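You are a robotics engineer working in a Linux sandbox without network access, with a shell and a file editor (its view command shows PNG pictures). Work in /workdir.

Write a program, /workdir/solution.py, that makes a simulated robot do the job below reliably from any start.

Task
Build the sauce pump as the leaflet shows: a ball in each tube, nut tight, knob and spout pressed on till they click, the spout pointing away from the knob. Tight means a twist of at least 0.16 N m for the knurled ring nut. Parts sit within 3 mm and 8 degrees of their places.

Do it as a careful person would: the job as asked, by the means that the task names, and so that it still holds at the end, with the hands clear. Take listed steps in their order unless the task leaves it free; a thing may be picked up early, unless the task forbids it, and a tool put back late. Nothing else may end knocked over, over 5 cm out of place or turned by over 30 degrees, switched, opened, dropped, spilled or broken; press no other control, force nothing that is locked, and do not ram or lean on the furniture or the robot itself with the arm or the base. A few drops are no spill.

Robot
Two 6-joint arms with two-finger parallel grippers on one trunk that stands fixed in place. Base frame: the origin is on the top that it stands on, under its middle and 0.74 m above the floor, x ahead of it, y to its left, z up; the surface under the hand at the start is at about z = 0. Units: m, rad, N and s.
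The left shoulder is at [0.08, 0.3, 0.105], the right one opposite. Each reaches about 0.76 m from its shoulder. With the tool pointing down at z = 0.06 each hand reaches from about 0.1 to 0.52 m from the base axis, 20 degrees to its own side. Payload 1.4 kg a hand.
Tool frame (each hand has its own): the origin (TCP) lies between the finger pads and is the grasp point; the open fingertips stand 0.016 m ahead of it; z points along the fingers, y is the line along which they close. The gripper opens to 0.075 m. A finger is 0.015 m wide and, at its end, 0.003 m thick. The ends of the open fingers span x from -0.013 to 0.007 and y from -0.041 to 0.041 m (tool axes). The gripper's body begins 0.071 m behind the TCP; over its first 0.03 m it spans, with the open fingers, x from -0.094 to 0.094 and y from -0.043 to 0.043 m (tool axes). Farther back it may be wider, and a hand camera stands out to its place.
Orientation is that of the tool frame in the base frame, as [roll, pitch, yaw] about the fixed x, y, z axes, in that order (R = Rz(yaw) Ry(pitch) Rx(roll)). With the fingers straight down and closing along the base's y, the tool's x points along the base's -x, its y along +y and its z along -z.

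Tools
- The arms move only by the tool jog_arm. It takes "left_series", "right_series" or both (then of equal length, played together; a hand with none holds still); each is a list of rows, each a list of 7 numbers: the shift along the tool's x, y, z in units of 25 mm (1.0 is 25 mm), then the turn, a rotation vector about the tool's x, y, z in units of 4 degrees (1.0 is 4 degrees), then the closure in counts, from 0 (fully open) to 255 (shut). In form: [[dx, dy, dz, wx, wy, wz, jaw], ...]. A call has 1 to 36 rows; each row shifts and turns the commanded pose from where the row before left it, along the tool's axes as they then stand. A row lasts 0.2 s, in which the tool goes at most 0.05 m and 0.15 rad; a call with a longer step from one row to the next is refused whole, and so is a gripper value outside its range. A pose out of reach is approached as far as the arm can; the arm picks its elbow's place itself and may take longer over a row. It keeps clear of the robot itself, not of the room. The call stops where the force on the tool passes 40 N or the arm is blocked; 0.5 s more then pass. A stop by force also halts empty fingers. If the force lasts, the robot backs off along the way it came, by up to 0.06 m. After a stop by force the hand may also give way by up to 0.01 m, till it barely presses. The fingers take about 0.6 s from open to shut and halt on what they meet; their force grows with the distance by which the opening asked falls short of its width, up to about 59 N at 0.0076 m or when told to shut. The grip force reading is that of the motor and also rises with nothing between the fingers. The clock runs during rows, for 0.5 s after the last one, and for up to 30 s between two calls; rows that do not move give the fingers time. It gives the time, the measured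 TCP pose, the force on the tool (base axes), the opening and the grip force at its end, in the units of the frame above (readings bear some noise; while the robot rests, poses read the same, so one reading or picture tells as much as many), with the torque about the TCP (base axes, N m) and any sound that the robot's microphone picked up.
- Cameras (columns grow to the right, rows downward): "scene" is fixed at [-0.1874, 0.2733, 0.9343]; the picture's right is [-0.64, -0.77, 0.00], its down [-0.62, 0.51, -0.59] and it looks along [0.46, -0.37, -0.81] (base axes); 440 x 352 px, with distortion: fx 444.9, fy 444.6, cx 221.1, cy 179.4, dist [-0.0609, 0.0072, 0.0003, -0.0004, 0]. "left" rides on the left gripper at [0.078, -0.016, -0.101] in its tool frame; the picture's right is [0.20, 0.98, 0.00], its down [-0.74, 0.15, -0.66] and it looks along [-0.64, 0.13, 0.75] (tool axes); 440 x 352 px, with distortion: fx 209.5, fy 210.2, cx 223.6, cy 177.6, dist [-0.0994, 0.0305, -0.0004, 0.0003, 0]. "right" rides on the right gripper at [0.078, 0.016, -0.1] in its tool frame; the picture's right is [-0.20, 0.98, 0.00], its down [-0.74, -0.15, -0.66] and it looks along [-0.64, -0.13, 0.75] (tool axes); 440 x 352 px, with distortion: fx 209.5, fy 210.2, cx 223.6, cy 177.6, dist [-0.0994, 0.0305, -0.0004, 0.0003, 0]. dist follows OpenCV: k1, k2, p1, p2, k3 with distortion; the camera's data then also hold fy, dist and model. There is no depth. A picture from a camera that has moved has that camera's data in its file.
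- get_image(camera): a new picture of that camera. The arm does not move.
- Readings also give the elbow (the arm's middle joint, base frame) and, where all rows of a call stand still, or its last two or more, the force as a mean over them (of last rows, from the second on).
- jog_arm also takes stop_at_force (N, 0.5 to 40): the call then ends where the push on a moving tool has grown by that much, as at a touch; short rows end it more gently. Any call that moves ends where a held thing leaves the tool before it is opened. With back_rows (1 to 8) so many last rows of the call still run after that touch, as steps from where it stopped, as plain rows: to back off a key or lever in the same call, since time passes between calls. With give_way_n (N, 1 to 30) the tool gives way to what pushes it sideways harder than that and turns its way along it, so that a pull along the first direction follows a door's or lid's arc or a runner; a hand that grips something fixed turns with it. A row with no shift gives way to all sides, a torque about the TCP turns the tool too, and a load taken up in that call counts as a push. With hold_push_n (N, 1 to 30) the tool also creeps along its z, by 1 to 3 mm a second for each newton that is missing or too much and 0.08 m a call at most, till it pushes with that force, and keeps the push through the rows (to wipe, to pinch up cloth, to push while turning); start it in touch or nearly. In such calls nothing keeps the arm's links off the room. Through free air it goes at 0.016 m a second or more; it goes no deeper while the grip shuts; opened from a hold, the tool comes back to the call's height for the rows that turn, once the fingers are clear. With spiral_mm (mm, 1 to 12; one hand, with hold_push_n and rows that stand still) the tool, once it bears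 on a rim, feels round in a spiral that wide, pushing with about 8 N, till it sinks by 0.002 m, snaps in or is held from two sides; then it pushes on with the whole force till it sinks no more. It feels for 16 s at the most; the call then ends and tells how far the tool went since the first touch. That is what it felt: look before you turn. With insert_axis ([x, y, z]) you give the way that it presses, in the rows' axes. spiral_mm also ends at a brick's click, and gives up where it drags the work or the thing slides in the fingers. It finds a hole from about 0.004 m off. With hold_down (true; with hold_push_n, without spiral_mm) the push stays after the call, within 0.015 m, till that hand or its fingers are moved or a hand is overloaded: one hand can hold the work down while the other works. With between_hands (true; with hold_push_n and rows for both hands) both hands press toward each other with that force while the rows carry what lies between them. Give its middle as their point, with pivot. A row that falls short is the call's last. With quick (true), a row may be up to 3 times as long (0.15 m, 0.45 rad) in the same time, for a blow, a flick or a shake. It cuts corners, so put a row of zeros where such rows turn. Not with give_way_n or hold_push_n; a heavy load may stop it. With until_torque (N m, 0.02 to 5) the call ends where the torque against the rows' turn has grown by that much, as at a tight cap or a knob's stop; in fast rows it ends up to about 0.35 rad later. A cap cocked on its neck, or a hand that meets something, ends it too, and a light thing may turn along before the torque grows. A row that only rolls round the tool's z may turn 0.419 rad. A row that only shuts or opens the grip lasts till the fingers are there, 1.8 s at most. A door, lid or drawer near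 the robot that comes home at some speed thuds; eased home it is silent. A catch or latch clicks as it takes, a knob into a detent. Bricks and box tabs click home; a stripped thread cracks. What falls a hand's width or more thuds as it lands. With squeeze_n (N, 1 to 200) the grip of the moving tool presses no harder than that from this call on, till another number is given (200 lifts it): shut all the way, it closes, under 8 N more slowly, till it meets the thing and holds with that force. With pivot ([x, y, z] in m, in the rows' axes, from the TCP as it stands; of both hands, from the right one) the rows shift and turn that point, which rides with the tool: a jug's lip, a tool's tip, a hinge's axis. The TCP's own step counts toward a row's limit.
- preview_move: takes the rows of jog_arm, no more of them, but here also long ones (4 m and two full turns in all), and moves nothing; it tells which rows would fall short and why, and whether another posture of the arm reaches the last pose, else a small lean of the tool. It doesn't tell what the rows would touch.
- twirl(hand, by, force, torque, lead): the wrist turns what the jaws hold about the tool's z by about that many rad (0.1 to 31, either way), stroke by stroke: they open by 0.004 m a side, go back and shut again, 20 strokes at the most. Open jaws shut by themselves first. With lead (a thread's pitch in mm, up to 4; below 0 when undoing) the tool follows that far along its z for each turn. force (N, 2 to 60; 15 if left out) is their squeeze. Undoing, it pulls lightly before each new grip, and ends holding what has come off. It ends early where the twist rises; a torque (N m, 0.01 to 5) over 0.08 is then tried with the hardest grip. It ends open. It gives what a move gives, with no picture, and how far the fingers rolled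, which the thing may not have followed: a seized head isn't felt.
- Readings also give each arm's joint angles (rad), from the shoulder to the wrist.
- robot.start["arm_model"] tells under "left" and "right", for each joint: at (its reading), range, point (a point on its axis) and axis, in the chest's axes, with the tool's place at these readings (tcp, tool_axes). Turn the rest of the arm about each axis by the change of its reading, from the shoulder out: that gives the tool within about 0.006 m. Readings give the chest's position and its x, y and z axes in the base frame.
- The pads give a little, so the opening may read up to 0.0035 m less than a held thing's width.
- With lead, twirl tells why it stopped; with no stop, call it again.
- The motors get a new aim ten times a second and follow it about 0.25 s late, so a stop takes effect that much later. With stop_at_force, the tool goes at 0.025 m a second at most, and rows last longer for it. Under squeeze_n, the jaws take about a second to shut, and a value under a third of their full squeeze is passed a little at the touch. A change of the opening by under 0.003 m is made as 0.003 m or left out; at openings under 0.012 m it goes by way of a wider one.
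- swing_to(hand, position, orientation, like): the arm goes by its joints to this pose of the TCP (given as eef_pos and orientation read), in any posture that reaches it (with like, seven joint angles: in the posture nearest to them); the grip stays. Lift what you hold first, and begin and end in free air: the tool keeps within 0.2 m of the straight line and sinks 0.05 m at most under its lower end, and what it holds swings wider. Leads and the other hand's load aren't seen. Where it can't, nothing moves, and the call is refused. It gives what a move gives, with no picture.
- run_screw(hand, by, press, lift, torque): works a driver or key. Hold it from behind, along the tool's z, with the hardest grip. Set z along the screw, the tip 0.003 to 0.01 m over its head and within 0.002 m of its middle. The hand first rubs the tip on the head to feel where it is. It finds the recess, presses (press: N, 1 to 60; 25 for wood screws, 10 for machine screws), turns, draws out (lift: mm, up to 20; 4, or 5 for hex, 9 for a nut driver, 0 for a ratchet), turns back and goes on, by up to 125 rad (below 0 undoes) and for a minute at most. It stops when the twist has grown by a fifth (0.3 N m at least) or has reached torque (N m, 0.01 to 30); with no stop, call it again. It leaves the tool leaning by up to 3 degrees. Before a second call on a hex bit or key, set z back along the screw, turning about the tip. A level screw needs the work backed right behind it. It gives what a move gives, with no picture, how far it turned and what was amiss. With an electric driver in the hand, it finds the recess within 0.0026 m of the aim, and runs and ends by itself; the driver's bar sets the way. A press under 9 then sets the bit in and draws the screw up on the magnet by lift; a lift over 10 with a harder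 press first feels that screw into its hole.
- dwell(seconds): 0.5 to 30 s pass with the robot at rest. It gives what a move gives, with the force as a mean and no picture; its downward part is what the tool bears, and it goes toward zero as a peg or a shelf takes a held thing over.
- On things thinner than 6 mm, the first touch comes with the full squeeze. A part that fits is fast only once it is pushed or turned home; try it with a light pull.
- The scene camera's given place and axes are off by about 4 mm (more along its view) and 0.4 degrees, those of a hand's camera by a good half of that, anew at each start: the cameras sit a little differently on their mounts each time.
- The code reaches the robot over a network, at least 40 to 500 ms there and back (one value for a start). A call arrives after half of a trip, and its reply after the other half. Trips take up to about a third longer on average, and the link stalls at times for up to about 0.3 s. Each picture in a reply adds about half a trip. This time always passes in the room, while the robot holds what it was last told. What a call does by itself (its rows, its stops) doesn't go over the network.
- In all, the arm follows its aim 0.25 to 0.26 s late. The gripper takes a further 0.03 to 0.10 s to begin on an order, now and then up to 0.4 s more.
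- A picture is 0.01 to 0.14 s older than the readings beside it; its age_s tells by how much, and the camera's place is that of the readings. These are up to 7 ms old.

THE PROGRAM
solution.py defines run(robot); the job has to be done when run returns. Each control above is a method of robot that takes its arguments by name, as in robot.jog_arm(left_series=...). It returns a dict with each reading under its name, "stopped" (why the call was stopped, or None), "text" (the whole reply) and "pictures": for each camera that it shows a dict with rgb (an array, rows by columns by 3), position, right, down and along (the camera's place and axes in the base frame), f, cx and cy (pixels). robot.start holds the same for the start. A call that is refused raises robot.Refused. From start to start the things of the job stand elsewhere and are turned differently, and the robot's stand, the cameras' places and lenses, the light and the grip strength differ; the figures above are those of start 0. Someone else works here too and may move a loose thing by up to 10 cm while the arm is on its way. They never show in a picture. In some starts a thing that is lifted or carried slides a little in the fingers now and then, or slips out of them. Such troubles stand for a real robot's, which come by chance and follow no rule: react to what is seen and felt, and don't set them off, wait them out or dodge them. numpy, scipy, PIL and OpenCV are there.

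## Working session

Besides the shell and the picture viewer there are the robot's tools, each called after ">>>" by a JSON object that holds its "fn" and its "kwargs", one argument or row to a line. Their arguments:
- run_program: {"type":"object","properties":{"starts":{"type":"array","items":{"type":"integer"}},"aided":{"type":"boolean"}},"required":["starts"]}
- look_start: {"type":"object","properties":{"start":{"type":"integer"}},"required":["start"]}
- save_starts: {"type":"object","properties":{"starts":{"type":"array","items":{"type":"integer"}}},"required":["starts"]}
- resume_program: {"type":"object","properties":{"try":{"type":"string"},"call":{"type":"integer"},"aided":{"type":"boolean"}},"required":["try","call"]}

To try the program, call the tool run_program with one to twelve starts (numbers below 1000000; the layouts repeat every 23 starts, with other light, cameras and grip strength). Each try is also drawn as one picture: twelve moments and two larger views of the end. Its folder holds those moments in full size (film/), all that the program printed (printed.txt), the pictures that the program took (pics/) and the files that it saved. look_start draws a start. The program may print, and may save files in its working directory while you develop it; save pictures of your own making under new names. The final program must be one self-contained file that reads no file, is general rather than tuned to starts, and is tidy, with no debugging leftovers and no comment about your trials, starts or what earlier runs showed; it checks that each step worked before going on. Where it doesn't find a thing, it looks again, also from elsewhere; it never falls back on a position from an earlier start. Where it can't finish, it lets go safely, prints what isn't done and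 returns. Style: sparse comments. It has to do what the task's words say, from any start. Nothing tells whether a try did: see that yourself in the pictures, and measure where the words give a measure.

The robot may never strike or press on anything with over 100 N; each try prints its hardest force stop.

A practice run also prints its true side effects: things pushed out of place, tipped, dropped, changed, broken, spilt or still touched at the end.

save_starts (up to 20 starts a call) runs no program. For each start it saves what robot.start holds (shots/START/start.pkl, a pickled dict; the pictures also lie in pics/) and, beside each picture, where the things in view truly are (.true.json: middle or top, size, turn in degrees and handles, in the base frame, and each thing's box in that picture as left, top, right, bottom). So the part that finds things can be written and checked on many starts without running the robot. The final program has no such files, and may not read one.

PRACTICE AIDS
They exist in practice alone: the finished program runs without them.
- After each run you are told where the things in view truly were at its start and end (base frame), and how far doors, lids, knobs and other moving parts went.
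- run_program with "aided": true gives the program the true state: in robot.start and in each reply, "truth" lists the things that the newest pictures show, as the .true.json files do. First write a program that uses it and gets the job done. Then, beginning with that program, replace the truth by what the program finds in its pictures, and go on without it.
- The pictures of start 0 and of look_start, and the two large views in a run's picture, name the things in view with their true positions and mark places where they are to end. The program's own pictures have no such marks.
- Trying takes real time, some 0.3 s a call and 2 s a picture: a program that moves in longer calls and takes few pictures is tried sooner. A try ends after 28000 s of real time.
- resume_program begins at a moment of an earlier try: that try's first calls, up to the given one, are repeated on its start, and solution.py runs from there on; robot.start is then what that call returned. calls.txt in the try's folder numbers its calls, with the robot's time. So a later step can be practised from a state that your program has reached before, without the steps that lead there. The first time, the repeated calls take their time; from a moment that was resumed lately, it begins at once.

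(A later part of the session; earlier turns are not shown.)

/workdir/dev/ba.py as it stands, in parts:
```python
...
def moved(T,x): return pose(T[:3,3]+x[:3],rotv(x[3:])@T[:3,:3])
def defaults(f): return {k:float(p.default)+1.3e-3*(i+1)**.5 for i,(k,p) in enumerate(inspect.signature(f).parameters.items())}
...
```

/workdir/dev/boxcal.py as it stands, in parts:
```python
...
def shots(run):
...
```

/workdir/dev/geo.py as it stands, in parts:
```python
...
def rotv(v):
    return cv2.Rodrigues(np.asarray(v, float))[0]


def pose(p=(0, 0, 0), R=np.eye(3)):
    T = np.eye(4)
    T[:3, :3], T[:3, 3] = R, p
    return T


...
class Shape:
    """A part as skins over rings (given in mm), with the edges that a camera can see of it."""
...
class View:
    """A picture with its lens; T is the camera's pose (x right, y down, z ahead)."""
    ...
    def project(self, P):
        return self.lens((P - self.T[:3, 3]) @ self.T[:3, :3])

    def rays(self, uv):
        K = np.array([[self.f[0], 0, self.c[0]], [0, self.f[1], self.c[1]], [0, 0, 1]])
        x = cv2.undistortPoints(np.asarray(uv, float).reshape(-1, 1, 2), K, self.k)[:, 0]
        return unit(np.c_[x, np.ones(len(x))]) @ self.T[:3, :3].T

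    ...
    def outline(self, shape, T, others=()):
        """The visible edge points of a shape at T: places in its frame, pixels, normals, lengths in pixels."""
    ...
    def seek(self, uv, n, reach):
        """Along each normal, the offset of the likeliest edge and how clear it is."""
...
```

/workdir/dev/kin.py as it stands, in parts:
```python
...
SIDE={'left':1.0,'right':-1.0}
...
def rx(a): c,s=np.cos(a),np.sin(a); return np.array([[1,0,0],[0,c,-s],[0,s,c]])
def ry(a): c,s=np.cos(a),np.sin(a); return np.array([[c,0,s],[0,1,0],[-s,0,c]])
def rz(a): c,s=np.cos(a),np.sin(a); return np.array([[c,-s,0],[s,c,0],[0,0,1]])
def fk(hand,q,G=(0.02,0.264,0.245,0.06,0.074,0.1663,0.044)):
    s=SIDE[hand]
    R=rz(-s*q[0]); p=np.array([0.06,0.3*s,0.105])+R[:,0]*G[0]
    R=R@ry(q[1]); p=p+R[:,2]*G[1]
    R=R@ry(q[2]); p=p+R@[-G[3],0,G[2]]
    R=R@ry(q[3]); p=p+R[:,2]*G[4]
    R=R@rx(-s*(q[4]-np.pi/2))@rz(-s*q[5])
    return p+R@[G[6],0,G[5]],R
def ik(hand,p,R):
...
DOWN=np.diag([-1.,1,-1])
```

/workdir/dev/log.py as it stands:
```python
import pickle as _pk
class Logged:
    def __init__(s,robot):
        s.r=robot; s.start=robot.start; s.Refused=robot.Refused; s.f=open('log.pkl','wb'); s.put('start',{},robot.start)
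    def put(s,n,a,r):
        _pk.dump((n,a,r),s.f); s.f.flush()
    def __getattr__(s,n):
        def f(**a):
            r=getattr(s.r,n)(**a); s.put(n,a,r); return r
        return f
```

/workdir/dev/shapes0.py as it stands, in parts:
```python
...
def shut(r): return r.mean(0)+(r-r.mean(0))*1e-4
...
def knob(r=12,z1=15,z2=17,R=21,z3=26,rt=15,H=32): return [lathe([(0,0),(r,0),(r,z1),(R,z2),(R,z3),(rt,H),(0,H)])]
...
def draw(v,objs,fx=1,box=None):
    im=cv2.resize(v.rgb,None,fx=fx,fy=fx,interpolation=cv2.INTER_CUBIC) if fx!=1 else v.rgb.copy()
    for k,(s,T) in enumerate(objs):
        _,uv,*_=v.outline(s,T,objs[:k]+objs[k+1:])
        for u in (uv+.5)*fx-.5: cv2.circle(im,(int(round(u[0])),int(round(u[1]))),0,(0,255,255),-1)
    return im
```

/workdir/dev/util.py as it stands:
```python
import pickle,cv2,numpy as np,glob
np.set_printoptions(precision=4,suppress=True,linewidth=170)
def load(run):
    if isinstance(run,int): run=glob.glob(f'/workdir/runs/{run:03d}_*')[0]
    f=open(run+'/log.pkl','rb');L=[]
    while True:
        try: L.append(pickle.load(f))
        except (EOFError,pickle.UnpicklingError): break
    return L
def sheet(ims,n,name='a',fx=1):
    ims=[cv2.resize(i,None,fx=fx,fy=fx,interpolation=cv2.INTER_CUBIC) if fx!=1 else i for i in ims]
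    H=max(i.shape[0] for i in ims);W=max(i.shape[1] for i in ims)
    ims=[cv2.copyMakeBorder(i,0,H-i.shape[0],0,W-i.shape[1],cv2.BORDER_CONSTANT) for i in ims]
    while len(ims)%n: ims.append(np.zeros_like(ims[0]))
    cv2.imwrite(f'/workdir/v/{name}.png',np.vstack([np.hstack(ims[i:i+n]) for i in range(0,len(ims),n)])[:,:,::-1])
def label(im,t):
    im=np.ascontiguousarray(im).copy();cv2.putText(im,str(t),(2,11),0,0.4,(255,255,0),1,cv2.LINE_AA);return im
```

```bash
cd /workdir/dev; cat > em2.py <<'E'
from ba import *
from scipy.optimize import least_squares
S=pickle.load(open('em7.pkl','rb'))
G0=np.array((0.02,0.264,0.245,0.06,0.074,0.1663,0.044))
def torque(h,q):
    def U(q):
        s=SIDE[h];z2=.264*np.cos(q[1]);z3=z2+.245*np.cos(q[1]+q[2])+.06*np.sin(q[1]+q[2]);p,R=fk(h,q)
        return 9.8*(1.47*z2/2+.98*(z2+z3)/2+.47*(z3+.05*np.cos(q[1:4].sum()))+.9*((p-R@[.044,0,.11])[2]))
    return -np.array([(U(q+e)-U(q-e))/2e-4 for e in np.eye(6)*1e-4])
groups=dict(off=(6,.03),bt=(3,.03),br=(3,.03),mt=(3,.003),mr=(3,.004),gain=(6,.02),grav=(6,.01),back=(6,.005),sg=(6,.005),len=(7,.003),s1=(6,.02),c1=(6,.02),tt=(3,.03),tr=(3,.03))
def model(s,P,M):
    h=s['h'];q=s['qr'];g=lambda k:P.get(k,np.zeros(groups[k][0]))
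    q=q+g('off')+g('gain')*(q-[0,0,1.9,.8,1.57,0])+g('grav')*s['tau']+g('back')*s['dir']+g('sg')*np.tanh(s['tau']*20)+g('s1')*np.sin(q)+g('c1')*np.cos(q)
    B=pose([.06,.3*SIDE[h],0]);return B@pose(g('bt'),rotv(g('br')))@inv(B)@pose(*fk(h,q,G0+g('len')))@M@pose(g('mt'),rotv(g('mr')))
for s in S: s['qr']=ik(s['h'],s['p'],s['R']);s['tau']=torque(s['h'],s['qr']);s['W']=np.linalg.cholesky(np.linalg.inv(np.linalg.inv(s['H'])+np.diag([.0004]*3+[.002]*3)**2)).T
def fit(h,ks,show=False):
    D=[s for s in S if s['h']==h and np.sqrt(np.diag(np.linalg.inv(s['H'])))[:3].max()<.0015];M=np.mean([s['M'] for s in D],0)
    sd=np.concatenate([[groups[k][1]]*groups[k][0] for k in ks]);cut=np.cumsum([groups[k][0] for k in ks])[:-1]
    def err(x):
        P=dict(zip(ks,np.split(x*sd,cut)));E=[]
        for s in D: T=model(s,P,M);E.append(np.r_[s['T'][:3,3]-T[:3,3],cv2.Rodrigues(s['T'][:3,:3]@T[:3,:3].T)[0][:,0]])
        return np.array(E)
    f=lambda x:np.r_[np.concatenate([s['W']@e for s,e in zip(D,err(x))]),x]
    o=least_squares(f,np.zeros(len(sd)),loss='soft_l1',f_scale=1.5);E=err(o.x)
    print(h,ks,len(D),'cost %.0f'%o.cost,(np.median(abs(E),0)*1.48*np.r_[[1000]*3,[57.3]*3]).round(2))
    if show:
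        for k,v in zip(ks,np.split(o.x*sd,cut)): print('   ',k,(v*(1000 if k in('bt','mt','len') else 57.3)).round(2))
for h in SIDE:
    b=['off','mt','mr']
    for ks in (b,b+['gain'],b+['bt'],b+['bt','br'],b+['bt','grav'],b+['bt','gain'],b+['bt','back'],b+['bt','len'],b+['bt','s1','c1'],b+['bt','br','grav','back','sg','len','gain']): fit(h,ks,ks[-1] in('bt','grav') or len(ks)>8)
E
python3 em2.py
```

```text
left ['off', 'mt', 'mr'] 20 cost 766 [4.42 7.71 3.68 0.4  0.47 0.25]
left ['off', 'mt', 'mr', 'gain'] 20 cost 610 [3.17 4.81 3.45 0.26 0.6  0.34]
left ['off', 'mt', 'mr', 'bt'] 20 cost 184 [0.86 0.84 1.51 0.32 0.25 0.19]
    off [-0.4   0.11 -0.79 -4.71 -1.06  0.55]
    mt [-1.35 -1.67 -0.12]
    mr [0.06 0.3  0.26]
    bt [-24.22   0.71  -0.73]
left ['off', 'mt', 'mr', 'bt', 'br'] 20 cost 158 [0.69 0.67 1.58 0.27 0.22 0.13]
left ['off', 'mt', 'mr', 'bt', 'grav'] 20 cost 168 [1.06 0.92 1.35 0.32 0.34 0.14]
    off [-0.34 -0.43 -2.59 -5.03 -0.97  0.63]
    mt [-1.04 -1.51  0.06]
    mr [0.12 0.23 0.2 ]
    bt [-23.71   0.47  -0.06]
    grav [ 0.    0.08  0.42  0.25 -0.04  0.  ]
left ['off', 'mt', 'mr', 'bt', 'gain'] 20 cost 174 [0.98 0.79 1.45 0.34 0.33 0.14]
left ['off', 'mt', 'mr', 'bt', 'back'] 20 cost 180 [0.68 0.89 1.53 0.34 0.19 0.19]
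left ['off', 'mt', 'mr', 'bt', 'len'] 20 cost 180 [0.85 0.8  1.7  0.32 0.26 0.17]
left ['off', 'mt', 'mr', 'bt', 's1', 'c1'] 20 cost 153 [0.73 0.81 1.16 0.28 0.22 0.12]
left ['off', 'mt', 'mr', 'bt', 'br', 'grav', 'back', 'sg', 'len', 'gain'] 20 cost 137 [0.71 0.52 1.2  0.18 0.23 0.11]
    off [-0.2  -0.54 -0.31 -4.21 -1.45  0.84]
    mt [-0.88 -0.66  0.04]
    mr [0.05 0.24 0.18]
    bt [-22.15   2.3   -0.61]
    br [ 0.38 -0.68  0.19]
    grav [-0.    0.14 -0.05  0.02  0.26 -0.  ]
    back [-0.12  0.17 -0.01  0.06 -0.32  0.1 ]
    sg [ 0.    0.07 -0.01 -0.06 -0.08 -0.  ]
    len [-0.08 -0.32  2.14 -0.89 -0.18  0.46  0.28]
    gain [-0.07 -0.43  0.13 -0.23 -0.2   0.04]
right ['off', 'mt', 'mr'] 35 cost 723 [2.28 4.09 2.16 0.51 0.17 0.26]
right ['off', 'mt', 'mr', 'gain'] 35 cost 572 [1.42 2.16 2.07 0.59 0.45 0.6 ]
right ['off', 'mt', 'mr', 'bt'] 35 cost 288 [0.78 1.12 1.28 0.48 0.2  0.23]
    off [-0.01 -0.06  0.31  2.33 -0.43 -2.21]
    mt [ 1.52 -0.51 -0.59]
    mr [-0.13  0.07 -0.  ]
    bt [ 9.75  1.04 -1.67]
right ['off', 'mt', 'mr', 'bt', 'br'] 35 cost 179 [0.58 0.87 0.69 0.19 0.14 0.24]
right ['off', 'mt', 'mr', 'bt', 'grav'] 35 cost 276 [0.77 1.18 1.21 0.45 0.18 0.23]
    off [-0.06 -0.1  -1.82  2.15 -0.42 -2.25]
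    mt [ 1.65 -1.66  0.27]
    mr [-0.2   0.1   0.02]
    bt [9.72 1.19 0.23]
    grav [0.   0.   0.45 0.19 0.48 0.  ]
right ['off', 'mt', 'mr', 'bt', 'gain'] 35 cost 279 [0.82 1.18 1.1  0.48 0.22 0.19]
right ['off', 'mt', 'mr', 'bt', 'back'] 35 cost 281 [0.83 1.39 1.29 0.46 0.2  0.17]
right ['off', 'mt', 'mr', 'bt', 'len'] 35 cost 277 [0.72 1.04 1.06 0.48 0.2  0.23]
right ['off', 'mt', 'mr', 'bt', 's1', 'c1'] 35 cost 270 [0.77 1.28 1.05 0.4  0.22 0.15]
right ['off', 'mt', 'mr', 'bt', 'br', 'grav', 'back', 'sg', 'len', 'gain'] 35 cost 133 [0.61 0.67 0.63 0.08 0.16 0.13]
    off [-0.07  0.38 -0.04  1.98 -0.71 -2.27]
    mt [ 1.96 -1.55  0.51]
    mr [-0.05  0.14  0.05]
    bt [10.56  0.34 -3.39]
    br [-0.1  -0.96 -0.09]
    grav [-0.   -0.01  0.15  0.11  0.02 -0.  ]
    back [-0.11 -0.14 -0.   -0.05 -0.36 -0.31]
    sg [ 0.    0.06 -0.    0.05  0.13  0.  ]
    len [ 0.07  1.44  2.12  1.73 -3.17  1.41  0.39]
    gain [-0.18  0.31 -0.29 -0.11 -0.33 -0.09]
```

```bash
cd /workdir
cat dev/kin.py dev/log.py > solution.py; cat >> solution.py <<'E'
def run(robot):
    robot=Logged(robot)
    def sw(hand,p,R):
        try:
            r=robot.swing_to(hand=hand,position=list(map(float,p)),orientation=list(Ro.from_matrix(R).as_euler('xyz')))
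            if r['stopped']: print(r['stopped'])
            return True
        except robot.Refused as e:
            print(e)
    for h in SIDE:
        sw(h,[0.35,0.3*SIDE[h],0.28],ry(-0.7)@DOWN)
    P=np.array([0.33,-0.02,0.27])
    R=rz(-1.0)@ry(-1.15)@DOWN
    def obs(d,dz=0):
        c=P+[0,0,dz]-R@np.array([-np.sin(0.33),0.05,np.cos(0.33)])*d
        sw('left',c-R@[0.078,-0.016,-0.101],R)
    for d,dz in ((0.27,0.04),(0.2,0.0)):
      obs(d,dz)
      for az,tilt,roll in ((0.55,0.6,0),(0.8,0.6,1.3),(0.8,0.6,-1.8),(1.3,0.9,0.3)):
        if sw('right',P,rz(az)@ry(-tilt)@DOWN@rz(roll)):
            robot.get_image(camera='left');robot.get_image(camera='right')
            if d<0.25:
                robot.jog_arm(right_series=[[0,0,0,0,0,0,210]]*3)
                robot.get_image(camera='left');robot.get_image(camera='right')
                robot.jog_arm(right_series=[[0,0,0,0,0,0,0]]*3)
    sw('left',[0.35,0.3,0.28],ry(-0.7)@DOWN)
    for j in (0,50,100,150,200,230,255,0):
        r=robot.jog_arm(right_series=[[0,0,0,0,0,0,j]]*3,left_series=[[0,0,0,0,0,0,j]]*3)
        print(j,r['right_gripper_width'],r['right_gripper_force'],r['time'])
        robot.get_image(camera='left');robot.get_image(camera='right')
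    for p,R in (([0.385,-0.1,0.145],rz(0.6)@DOWN),([0.385,-0.06,0.15],rz(1.2)@DOWN),([0.36,-0.1,0.145],rz(2.2)@rx(-.1)@DOWN),([0.36,-0.14,0.145],rz(-1.2)@DOWN)):
        if sw('right',p,R): robot.get_image(camera='right')
E
```

```text
(no output)
```

>>> {"fn": "run_program", "kwargs": {
  "starts": [23],
  "aided": true
}}

```text
start 23: the program ran to its end; ended at 47 s after 63 calls; force stops 0; side effects: none; picture: runs/008_start23/film.png
truly, at the start (base frame, m): sauce crock middle [0.359, -0.099, 0.055], turned -75.0 degrees; pump body middle [0.179, 0.056, 0.065], turned 158.0 degrees; valve ball middle [0.424, -0.326, 0.017], turned -98.0 degrees; valve ball middle [0.368, -0.292, 0.017], turned -168.0 degrees; pump spring middle [0.335, -0.472, 0.013], turned -74.0 degrees; plunger middle [0.364, 0.116, 0.058], turned -99.0 degrees; pump lid middle [0.408, 0.304, 0.009], turned 178.0 degrees; portion collar middle [0.225, -0.038, 0.007], turned -4.0 degrees; portion collar middle [0.24, -0.237, 0.007], turned 46.0 degrees; knurled ring nut middle [0.282, 0.207, 0.012], turned 13.0 degrees; pump knob middle [0.524, -0.23, 0.016], turned -75.0 degrees; pump spout middle [0.367, -0.384, 0.015], turned 114.0 degrees; parts board middle [0.449, -0.4, 0.014], turned -80.0 degrees; leaflet middle [0.637, -0.023, 0.133], turned -75.0 degrees
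truly, at the end (base frame, m): sauce crock middle [0.359, -0.099, 0.055], turned -75.0 degrees; pump body middle [0.179, 0.056, 0.065], turned 158.0 degrees; valve ball middle [0.424, -0.326, 0.017], turned -98.0 degrees; valve ball middle [0.368, -0.292, 0.017], turned -168.0 degrees; pump spring middle [0.335, -0.472, 0.013], turned -74.0 degrees; plunger middle [0.364, 0.116, 0.058], turned -99.0 degrees; pump lid middle [0.408, 0.304, 0.009], turned 178.0 degrees; portion collar middle [0.225, -0.038, 0.007], turned -4.0 degrees; portion collar middle [0.24, -0.237, 0.007], turned 46.0 degrees; pump knob middle [0.524, -0.23, 0.016], turned -75.0 degrees; pump spout middle [0.367, -0.384, 0.015], turned 114.0 degrees; leaflet middle [0.637, -0.023, 0.133], turned -75.0 degrees; parts board middle [0.449, -0.4, 0.014], turned -80.0 degrees
it found no way there; nothing moved
it found no way there; nothing moved
0 0.0742 0.2 27.8
50 0.0604 0.0 29.9
100 0.0455 0.2 31.8
150 0.0314 0.0 33.9
200 0.0165 0.0 35.9
230 0.0066 0.0 37.9
255 0.0 45.0 39.9
0 0.0746 0.1 42.1
it found no way there; nothing moved
it found no way there; nothing moved
```

```bash
cd /workdir; python3 -c "
import sys;sys.path.insert(0,'dev')
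from util import *
L=load(8)
S=[(a['camera'],r['pictures'][a['camera']]['rgb']) for n,a,r in L if n=='get_image']
print(len(S))
g=lambda im:(255*(im/255.)**.6).astype(np.uint8)
sheet([label(g(S[i][1][:260,40:400][::-1,::-1]),i) for i in [0,2,4,6,8,10,12,14,16,18,20,22]+list(range(len(S)-4,len(S)))],4,'a',1.25)
"
```

```text
34
```

View /workdir/v/a.png

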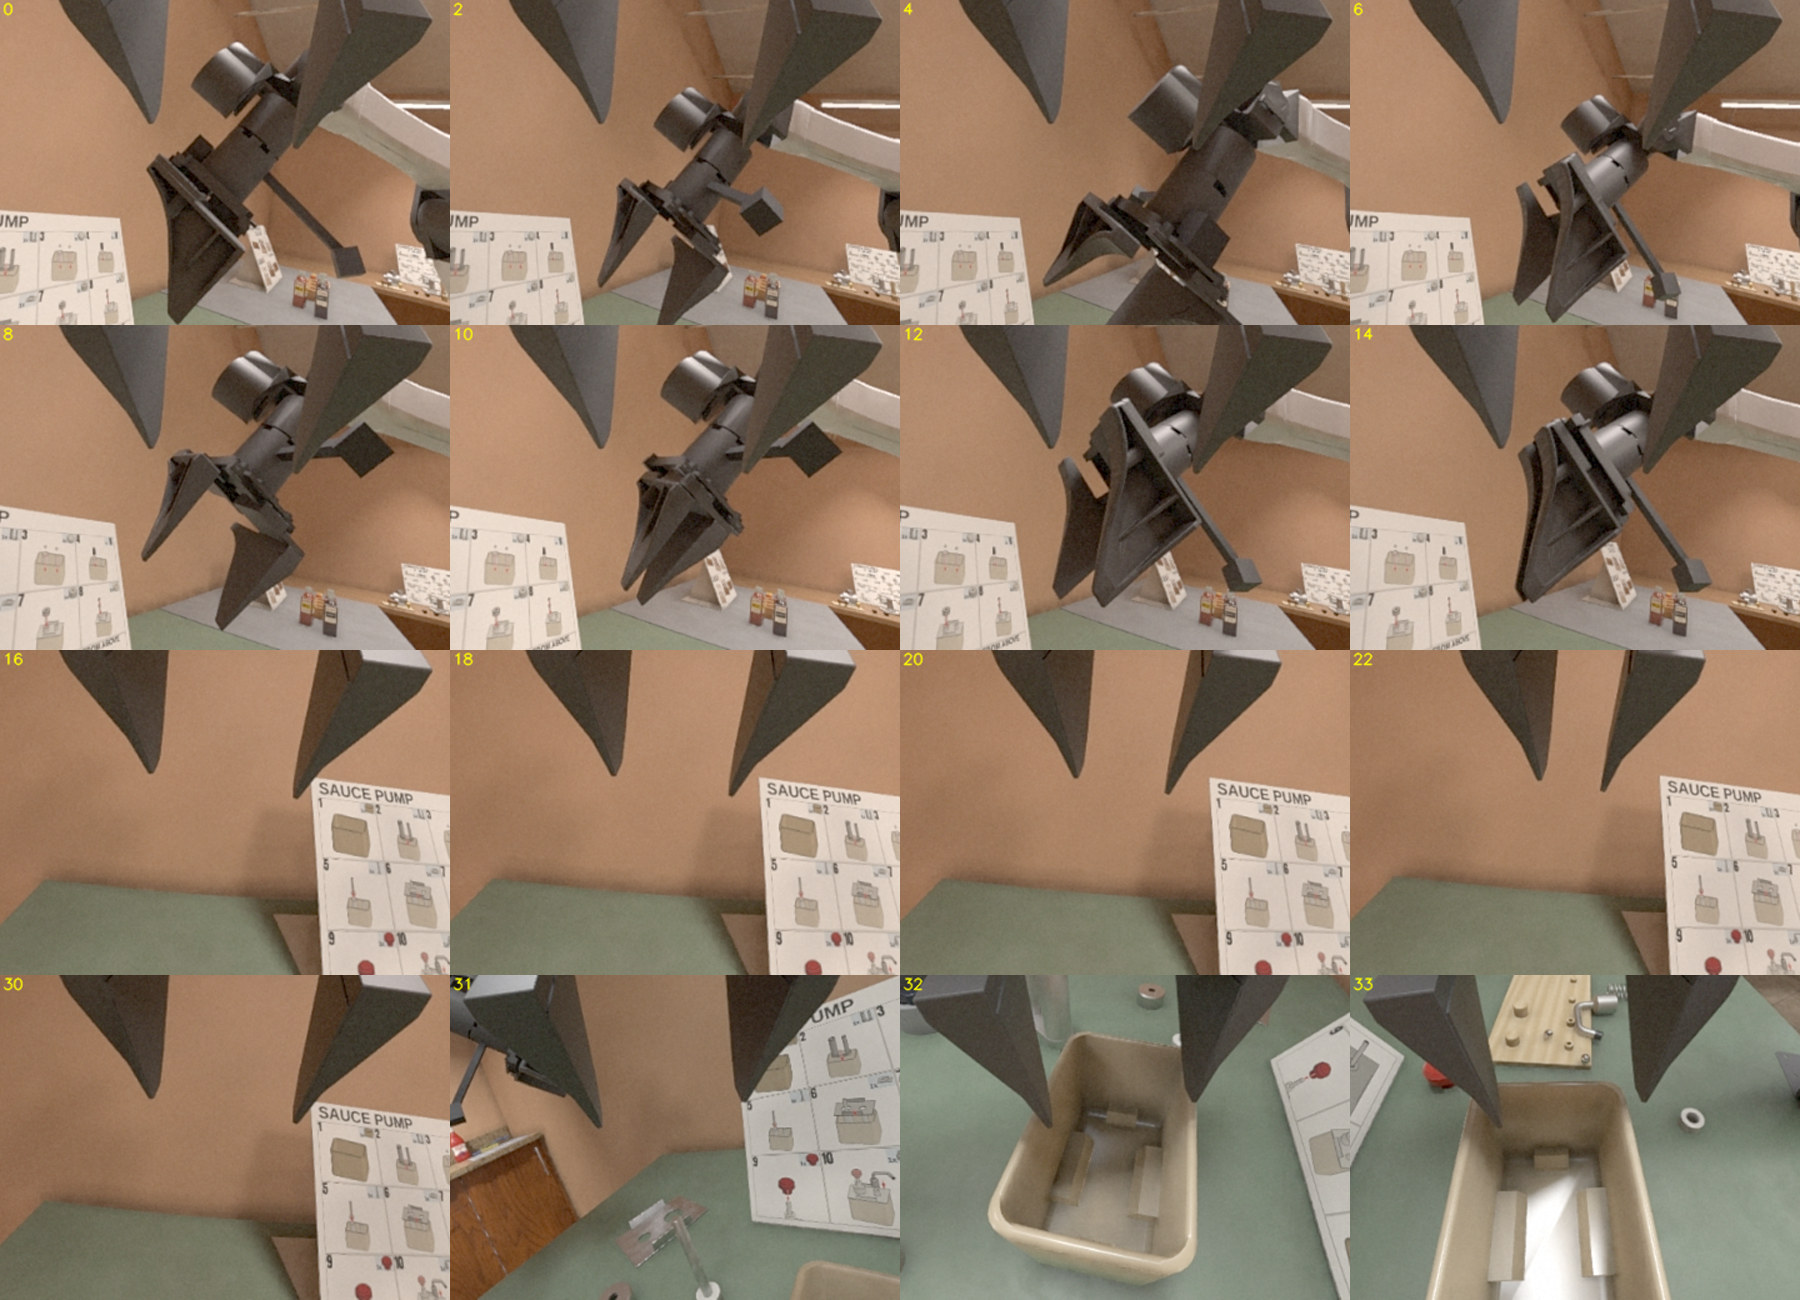

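```bash
cd /workdir; python3 -c "
import sys;sys.path.insert(0,'dev')
from util import *
L=load(8)
S=[(a['camera'],r['pictures'][a['camera']]['rgb']) for n,a,r in L if n=='get_image']
g=lambda im:np.clip(330*(im/255.)**.55-30,0,255).astype(np.uint8)
def grid(im,x0,y0,w,h,k):
    c=cv2.resize(g(im[y0:y0+h,x0:x0+w]),None,fx=k,fy=k,interpolation=cv2.INTER_CUBIC)
    for x in range((x0+19)//20*20,x0+w,20): cv2.putText(c,str(x),(int((x-x0+.5)*k),10),0,.35,(255,255,0));c[:16,int((x-x0+.5)*k)]=255
    for y in range((y0+19)//20*20,y0+h,20): cv2.putText(c,str(y),(0,int((y-y0+.5)*k)),0,.35,(255,255,0));c[int((y-y0+.5)*k),:16]=255
    return c
a=grid(S[16][1],40,122,350,230,2.6);b=grid(S[28][1],40,122,350,230,2.6)
sheet([a,b],2,'a')
sheet([grid(S[0][1],100,0,200,240,2.6),grid(S[12][1],110,20,200,240,2.6),grid(S[8][1],80,0,230,240,2.6)],3,'b')
a=cv2.imread('v/a.png');b=cv2.imread('v/b.png');sheet([a[...,::-1],b[...,::-1]],1,'a')
"
```

```text
(no output)
```

View /workdir/v/a.png

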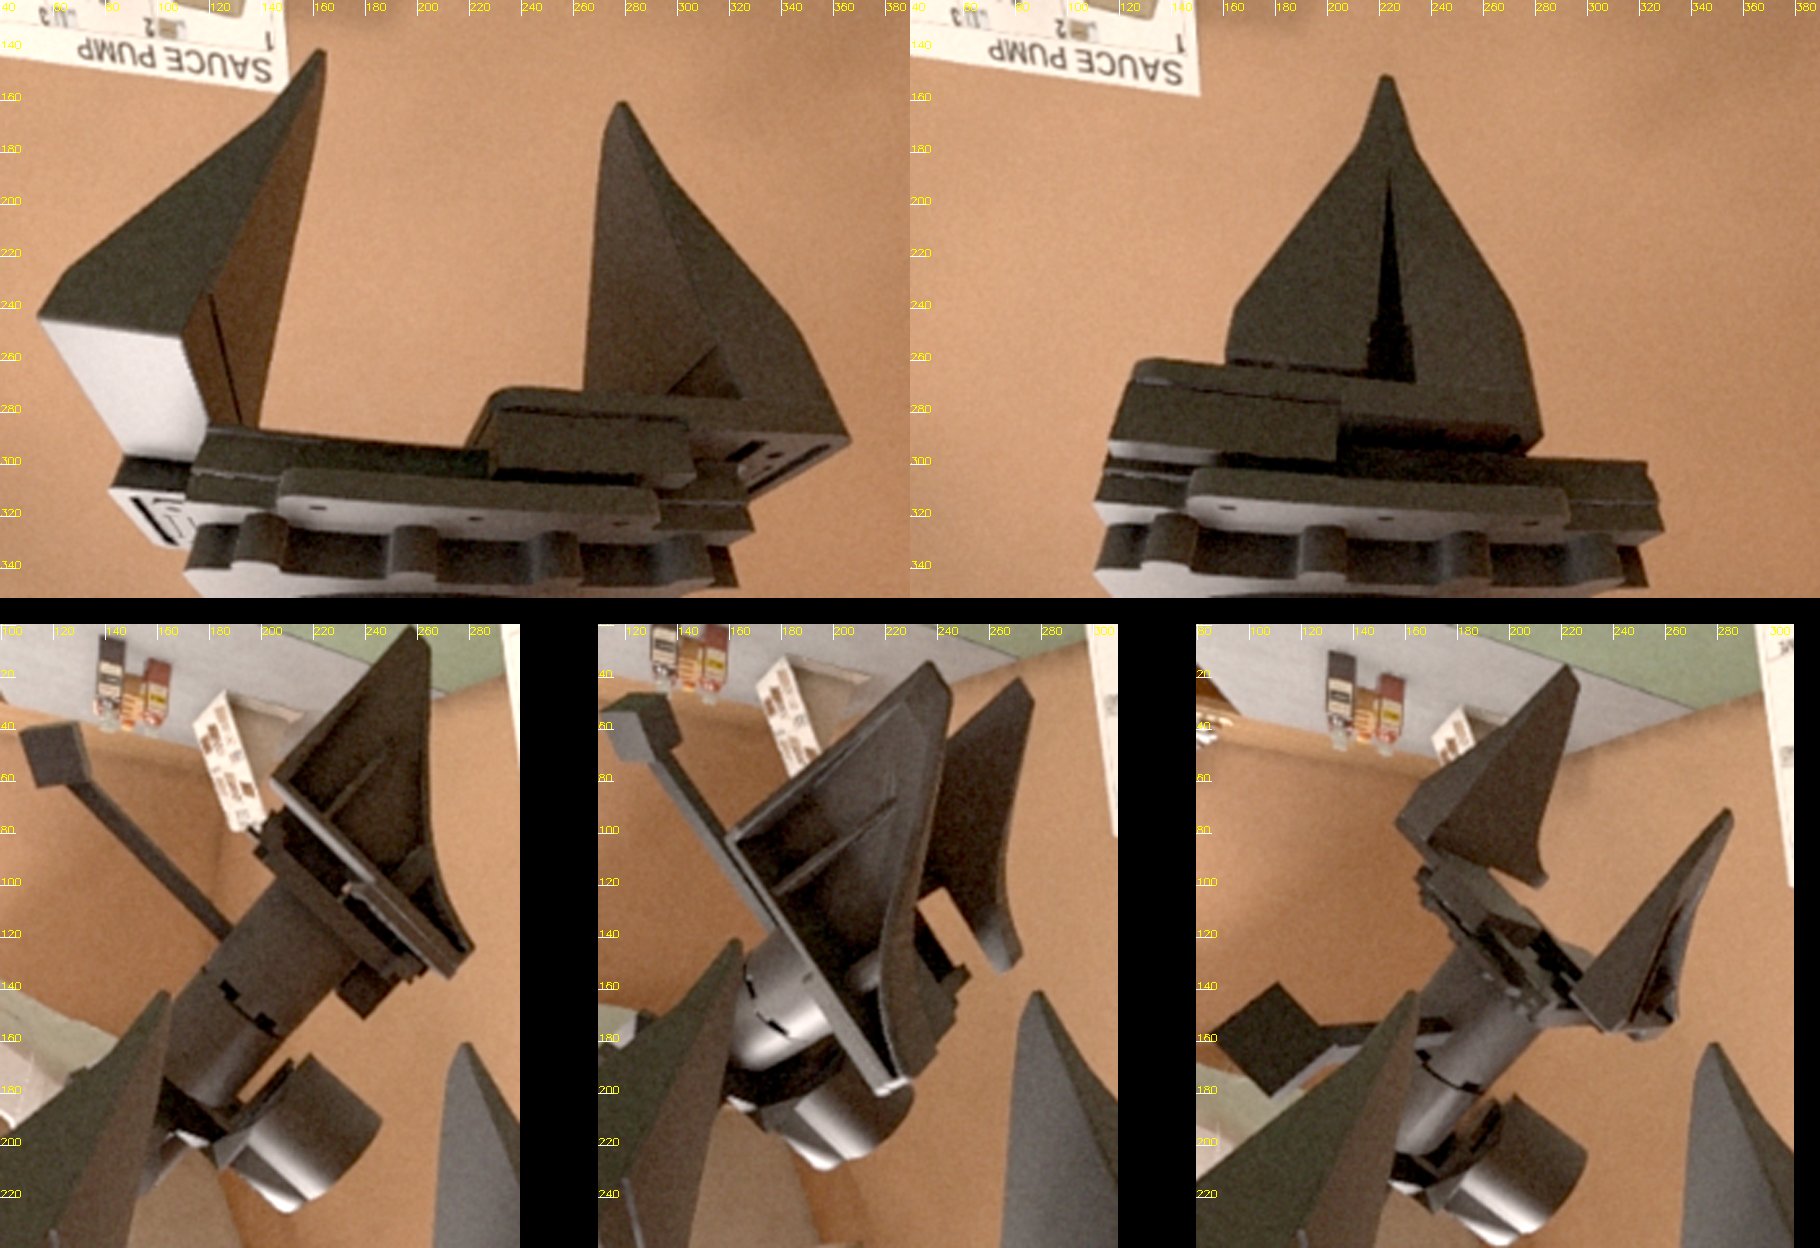

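```bash
cd /workdir/dev; cat > fing.py <<'E'
from ba import *
L=load(8);V=[];last=None
for n,a,r in L:
    if r and 'left_eef_pos' in r: last=r
    if n=='get_image':
        h=a['camera'];v=View(r['pictures'][h]);v.h=h;v.w=last[h+'_gripper_width']
        v.tool={k:pose(last[k+'_eef_pos'],Ro.from_euler('xyz',last[k+'_orientation']).as_matrix()) for k in SIDE}
        v.T=inv(v.tool[h])@v.given;V.append(v)
v=V[16];print(v.T,V[17].T)
def bp(v,uv,ax,val):
    d=v.rays(uv);return ((v.T[:3,3]+d*((val-v.T[ax,3])/d[:,ax])[:,None])*1000).round(1).tolist()
print(bp(v,[(163,140),(146,174),(109,251),(165,145),(163,165),(138,284)],1,-.0373))
print(bp(v,[(278,160),(295,200),(325,276),(272,170),(266,220),(264,270)],1,.0373))
print(bp(v,[(160,141),(143,166),(65,226),(54,244),(109,251)],0,.007))
print(bp(v,[(280,161),(297,190),(345,245),(367,290),(325,276)],0,.007))
print(bp(V[28],[(221,150),(225,151),(212,179),(235,181),(165,238),(274,245)],0,.007))
for i,pts in ((0,[(257,0),(265,9),(265,80),(282,125),(274,136),(204,59),(107,41),(130,37),(135,60),(113,64),(186,121),(208,227),(246,191),(218,164),(240,151),(210,178),(160,165)]),):
    v=V[i];v.T=inv(v.tool['right'])@v.given;print(v.T[:3,3]);print(bp(v,pts[:6],1,.045*np.sign(v.T[1,3])),bp(v,pts[6:],1,0.015))
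E
python3 fing.py
```

```text
[[ 0.2028 -0.7381 -0.6435  0.0784]
 [ 0.9792  0.1509  0.1355 -0.0175]
 [-0.0029 -0.6576  0.7533 -0.1007]
 [ 0.      0.      0.      1.    ]] [[-0.2017 -0.7366 -0.6456  0.0791]
 [ 0.9794 -0.1536 -0.1308  0.0159]
 [-0.0028 -0.6587  0.7524 -0.1014]
 [ 0.      0.      0.      1.    ]]
[[15.2, -37.3, -3.8], [18.9, -37.3, -36.2], [23.1, -37.3, -72.9], [8.2, -37.3, 2.2], [-3.3, -37.3, -2.1], [-31.3, -37.3, -60.7]]
[[2.0, 37.3, 16.2], [5.3, 37.3, -24.4], [8.2, 37.3, -67.2], [-8.9, 37.3, 18.4], [-34.3, 37.3, -8.0], [-50.9, 37.3, -37.5]]
[[7.0, -41.3, 7.2], [7.0, -44.3, -17.8], [7.0, -61.9, -57.6], [7.0, -61.7, -65.0], [7.0, -43.1, -64.8]]
[[7.0, 34.9, 7.8], [7.0, 39.5, -18.0], [7.0, 54.8, -51.2], [7.0, 55.4, -71.4], [7.0, 38.2, -66.6]]
[[7.0, -4.1, 8.6], [7.0, -1.6, 8.2], [7.0, -8.6, -19.5], [7.0, 3.6, -18.3], [7.0, -25.2, -56.8], [7.0, 18.7, -54.5]]
[-0.0187  0.2696 -0.0601]
[[18.1, 45.0, 50.3], [7.3, 45.0, 51.2], [-41.4, 45.0, 8.4], [-88.9, 45.0, -7.5], [-91.8, 45.0, -21.7], [14.6, 45.0, -23.6]] [[103.4, 15.0, -80.7], [89.0, 15.0, -60.3], [70.3, 15.0, -73.7], [84.3, 15.0, -93.7], [-13.9, 15.0, -81.4], [-131.9, 15.0, -163.0], [-130.4, 15.0, -90.2], [-77.7, 15.0, -90.9], [-85.3, 15.0, -60.0], [-83.6, 15.0, -110.9], [-27.7, 15.0, -142.3]]
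```

```bash
cd /workdir/dev; cat > fing2.py <<'E'
from ba import *
def finger(f0=2.,b0=-7.,t0=2.,f1=5.,b1=-11.,t1=3.,f2=10.,b2=-37.,t2=7.,f3=14.,b3=-68.,t3=22.,f4=14.,t4=22.,g2=0.1,g3=2.5,g4=3.):
    Z=(16,12,-18,-55,-66)
    rings=[np.array([[f,g,z],[f,t,z],[b,min(t,8),z],[b,0,z]]) for f,b,t,g,z in zip((f0,f1,f2,f3,f4),(b0,b1,b2,b3,-90),(t0,t1,t2,t3,t4),(0,0,g2,g3,g4),Z)][::-1]
    return np.array([shut(rings[0]),*rings,shut(rings[-1])])
def pair(**k):
    g=finger(**k);return [Shape([g],step=2),Shape([(g*[1,-1,1])[:,::-1]],step=2)]
L=load(8);V=[];last=None
def add(r,last,h,grp):
    v=View(r['pictures'][h]);v.h=h;v.w=last[h+'_gripper_width'];v.grp=grp
    v.T=v.given=inv(pose(last[h+'_eef_pos'],Ro.from_euler('xyz',last[h+'_orientation']).as_matrix()))@v.given;v.free[236:]=False;V.append(v)
k=0
for n,a,r in L:
    if r and 'left_eef_pos' in r: last=r
    if n=='get_image':
        if 16<=k<32: add(r,last,a['camera'],int(a['camera']=='right'))
        k+=1
for i in range(40):
    d=pickle.load(open(f'../shots/{i}/start.pkl','rb'))
    for j,h in enumerate(SIDE): add(d,d,h,2+2*i+j)
par=defaults(finger);keys=list(par);X=np.zeros((82,6))
for reach in (8,8,6,5,4,3,3,2,2,2,1.5,1.5):
    sh=pair(**par);dP={k:[(a.P-b.P)/1e-5 for a,b in zip(pair(**{**par,k:par[k]+1e-5}),sh)] for k in keys};N=82*6+len(keys);Js=[];ds=[];ws=[]
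    for v in V:
        v.T=moved(v.given,X[v.grp]);v.objs=objs=[(sh[0],pose([0,v.w/2,0])),(sh[1],pose([0,-v.w/2,0]))]
        for b,(s,T) in enumerate(objs):
            P,uv,n,l,i=v.outline(s,T,[objs[1-b]]);d,c=v.seek(uv,n,reach);W=put(T,P)
            e=put(inv(T),v.T[:3,3])-P;c=c*(((e*s.n1[i]).sum(1)>0)!=((e*s.n2[i]).sum(1)>0))
            g=np.array([((v.project(W+e)-uv)*n).sum(1)/1e-6 for e in np.eye(3)*1e-6]).T
            J=np.zeros((len(P),N));J[:,6*v.grp:6*v.grp+6]=-np.c_[g,np.cross(W-v.T[:3,3],g)]
            for j,k in enumerate(keys): J[:,492+j]=(dP[k][b][i]*g).sum(1)
            Js.append(sp.csr_matrix(J));ds.append(d);ws.append(c*l*.5)
    J=sp.vstack(Js);d=np.concatenate(ds);w0=np.concatenate(ws);pr=np.r_[np.tile([.0015]*3+[.003]*3,82),[1.]*len(keys)]**-2.;cur=np.r_[X.ravel(),np.zeros(len(keys))];x=np.zeros(N)
    for it in range(5):
        w=w0/(1+((J@x-d)/(reach/3))**2)**2;H=(J.T@J.multiply(w[:,None])).toarray()+np.diag(pr);x=np.linalg.solve(H,J.T@(w*d)-pr*cur)
    X+=x[:492].reshape(-1,6)
    for j,k in enumerate(keys): par[k]+=x[492+j]
print((w0*np.exp(-(J@x-d)**2)).sum()/w0.sum(),' '.join('%s=%.2f'%kv for kv in par.items()))
print(X[:2]*1000,X[2::2].mean(0)*1000,X[3::2].mean(0)*1000,X.std(0)*1000, np.std([v.given[:3,3] for v in V[16::2]],0))
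sheet([draw(V[i],V[i].objs,3)[380:760,130:1130] for i in (0,1,6,13)],2)
E
python3 fing2.py
```

```text
0.8810894322934204 f0=4.67 b0=5.41 t0=3.67 f1=6.69 b1=-8.02 t1=1.98 f2=7.96 b2=-29.88 t2=7.22 f3=7.33 b3=-41.57 t3=23.50 f4=11.77 t4=20.93 g2=1.26 g3=3.37 g4=3.34
[[ 1.8718  1.8036  0.5305 -0.2256  0.8019 -2.4118]
 [-0.9971  1.415   0.7846 -2.5764  0.6904  4.3857]] [ 0.2593  0.6966 -0.883  -0.1633 -0.2482 -0.762 ] [-0.3088 -0.1672 -0.3842 -1.2669 -0.1577  0.7885] [2.0582 1.5079 2.1241 1.5163 0.7534 1.2858] [0.0009 0.0008 0.0002]
```

View /workdir/v/a.png

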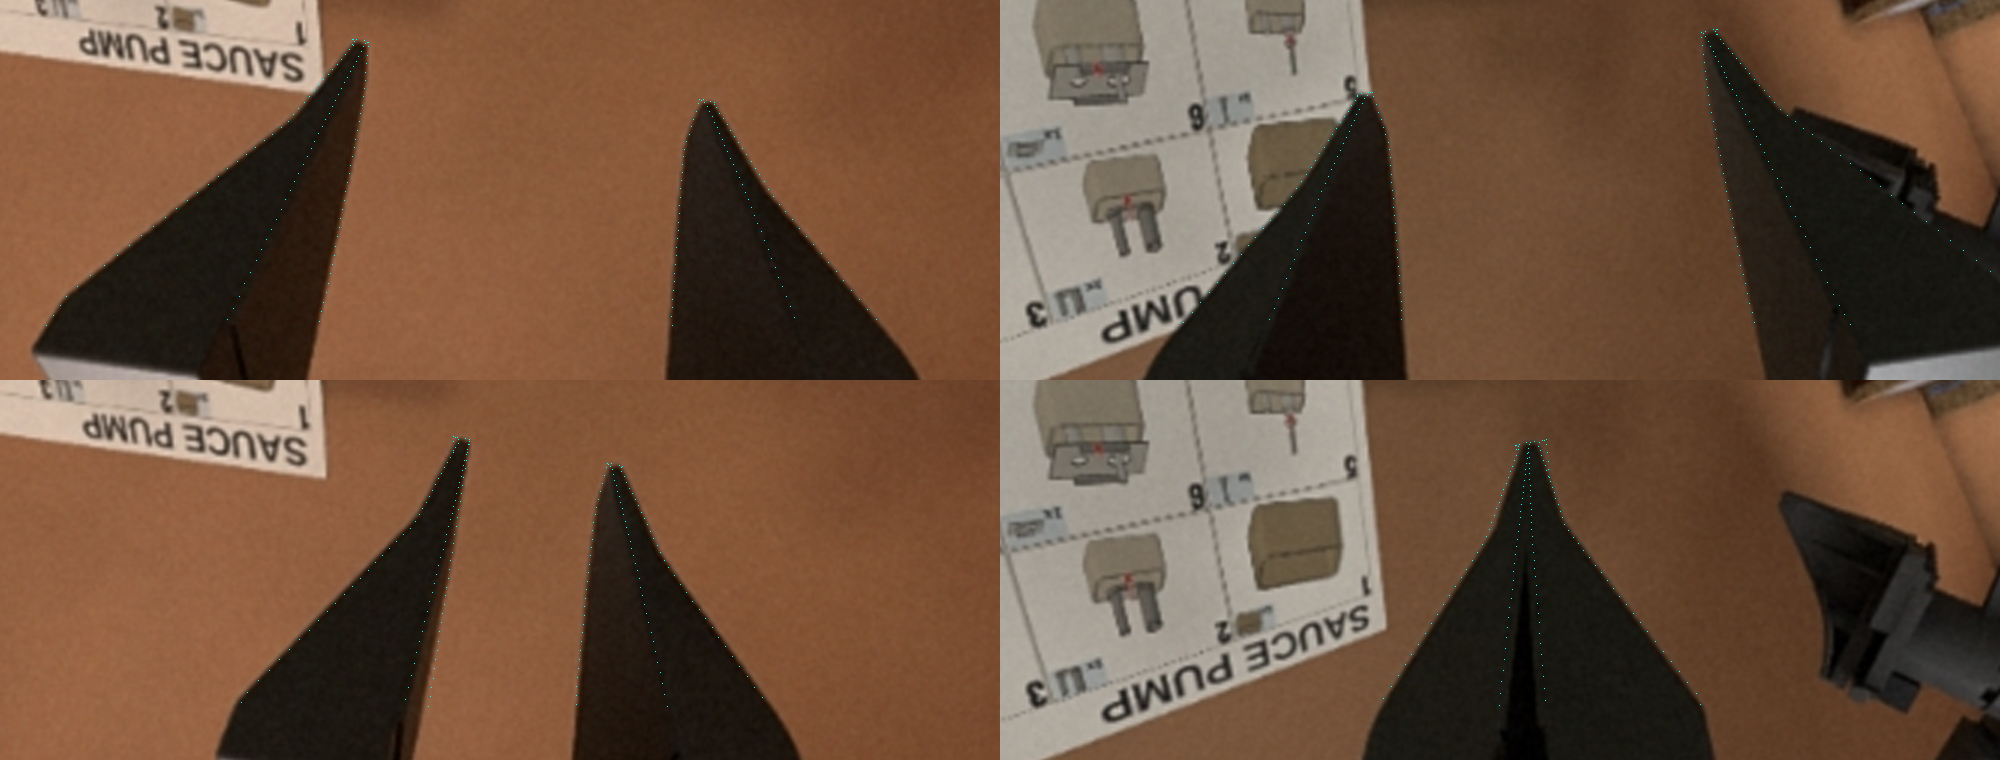

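```bash
cd /workdir/dev; sed -i 's/^def finger(.*/def finger(f0=5.,b0=-10.,t0=2.,f2=8.,b2=-30.,t2=7.,f3=8.,b3=-45.,t3=23.,f4=11.,t4=21.,g2=0.1,g3=2.5,g4=3.):/; s/Z=(16,12,-18,-55,-66)/Z=(16,-18,-55,-66)/; s/zip((f0,f1,f2,f3,f4),(b0,b1,b2,b3,-90),(t0,t1,t2,t3,t4),(0,0,g2,g3,g4),Z)/zip((f0,f2,f3,f4),(b0,b2,b3,-90),(t0,t2,t3,t4),(0,0,g3,g4),Z)/' fing2.py; python3 fing2.py; cat > sp.py <<'E'
from ba import *
from boxcal import shots
S=shots(7);out,par,Ts=pickle.load(open('/workdir/dev/ba7b.pkl','rb'))
ims=[]
for i in (52,55,58,59):
    v=View(S[i]['pic']);v.T=out[i][0]
    g=np.mgrid[-90:50:.25,-60:60:.25].transpose(1,2,0)/1000
    P=np.dstack([.367+g[...,1],-.384+g[...,0],np.full(g.shape[:2],.015)])[::-1]
    im=cv2.remap(v.rgb,v.project(P).astype(np.float32),None,cv2.INTER_CUBIC);im[::40]=im[::40]//2+60;im[:,::40]=im[:,::40]//2+60;ims.append(im)
sheet(ims,4)
E
python3 sp.py
```

```text
0.8632224015741408 f0=5.18 b0=-5.63 t0=2.32 f2=7.84 b2=-30.53 t2=7.74 f3=7.79 b3=-41.23 t3=23.33 f4=13.13 t4=19.92 g2=0.10 g3=3.52 g4=3.00
[[ 1.9529  2.3134  1.7215  2.7355  0.4557 -0.5426]
 [-0.8845  0.9004  2.1473 -4.1111 -0.5776  1.0294]] [ 0.2476  0.7373 -0.0343  0.0094  0.0736 -0.6715] [-0.2748 -0.1919  0.5181 -1.6706  0.1407  0.9228] [2.0932 1.5206 2.1078 1.8025 0.7995 1.2284] [0.0009 0.0008 0.0002]
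```

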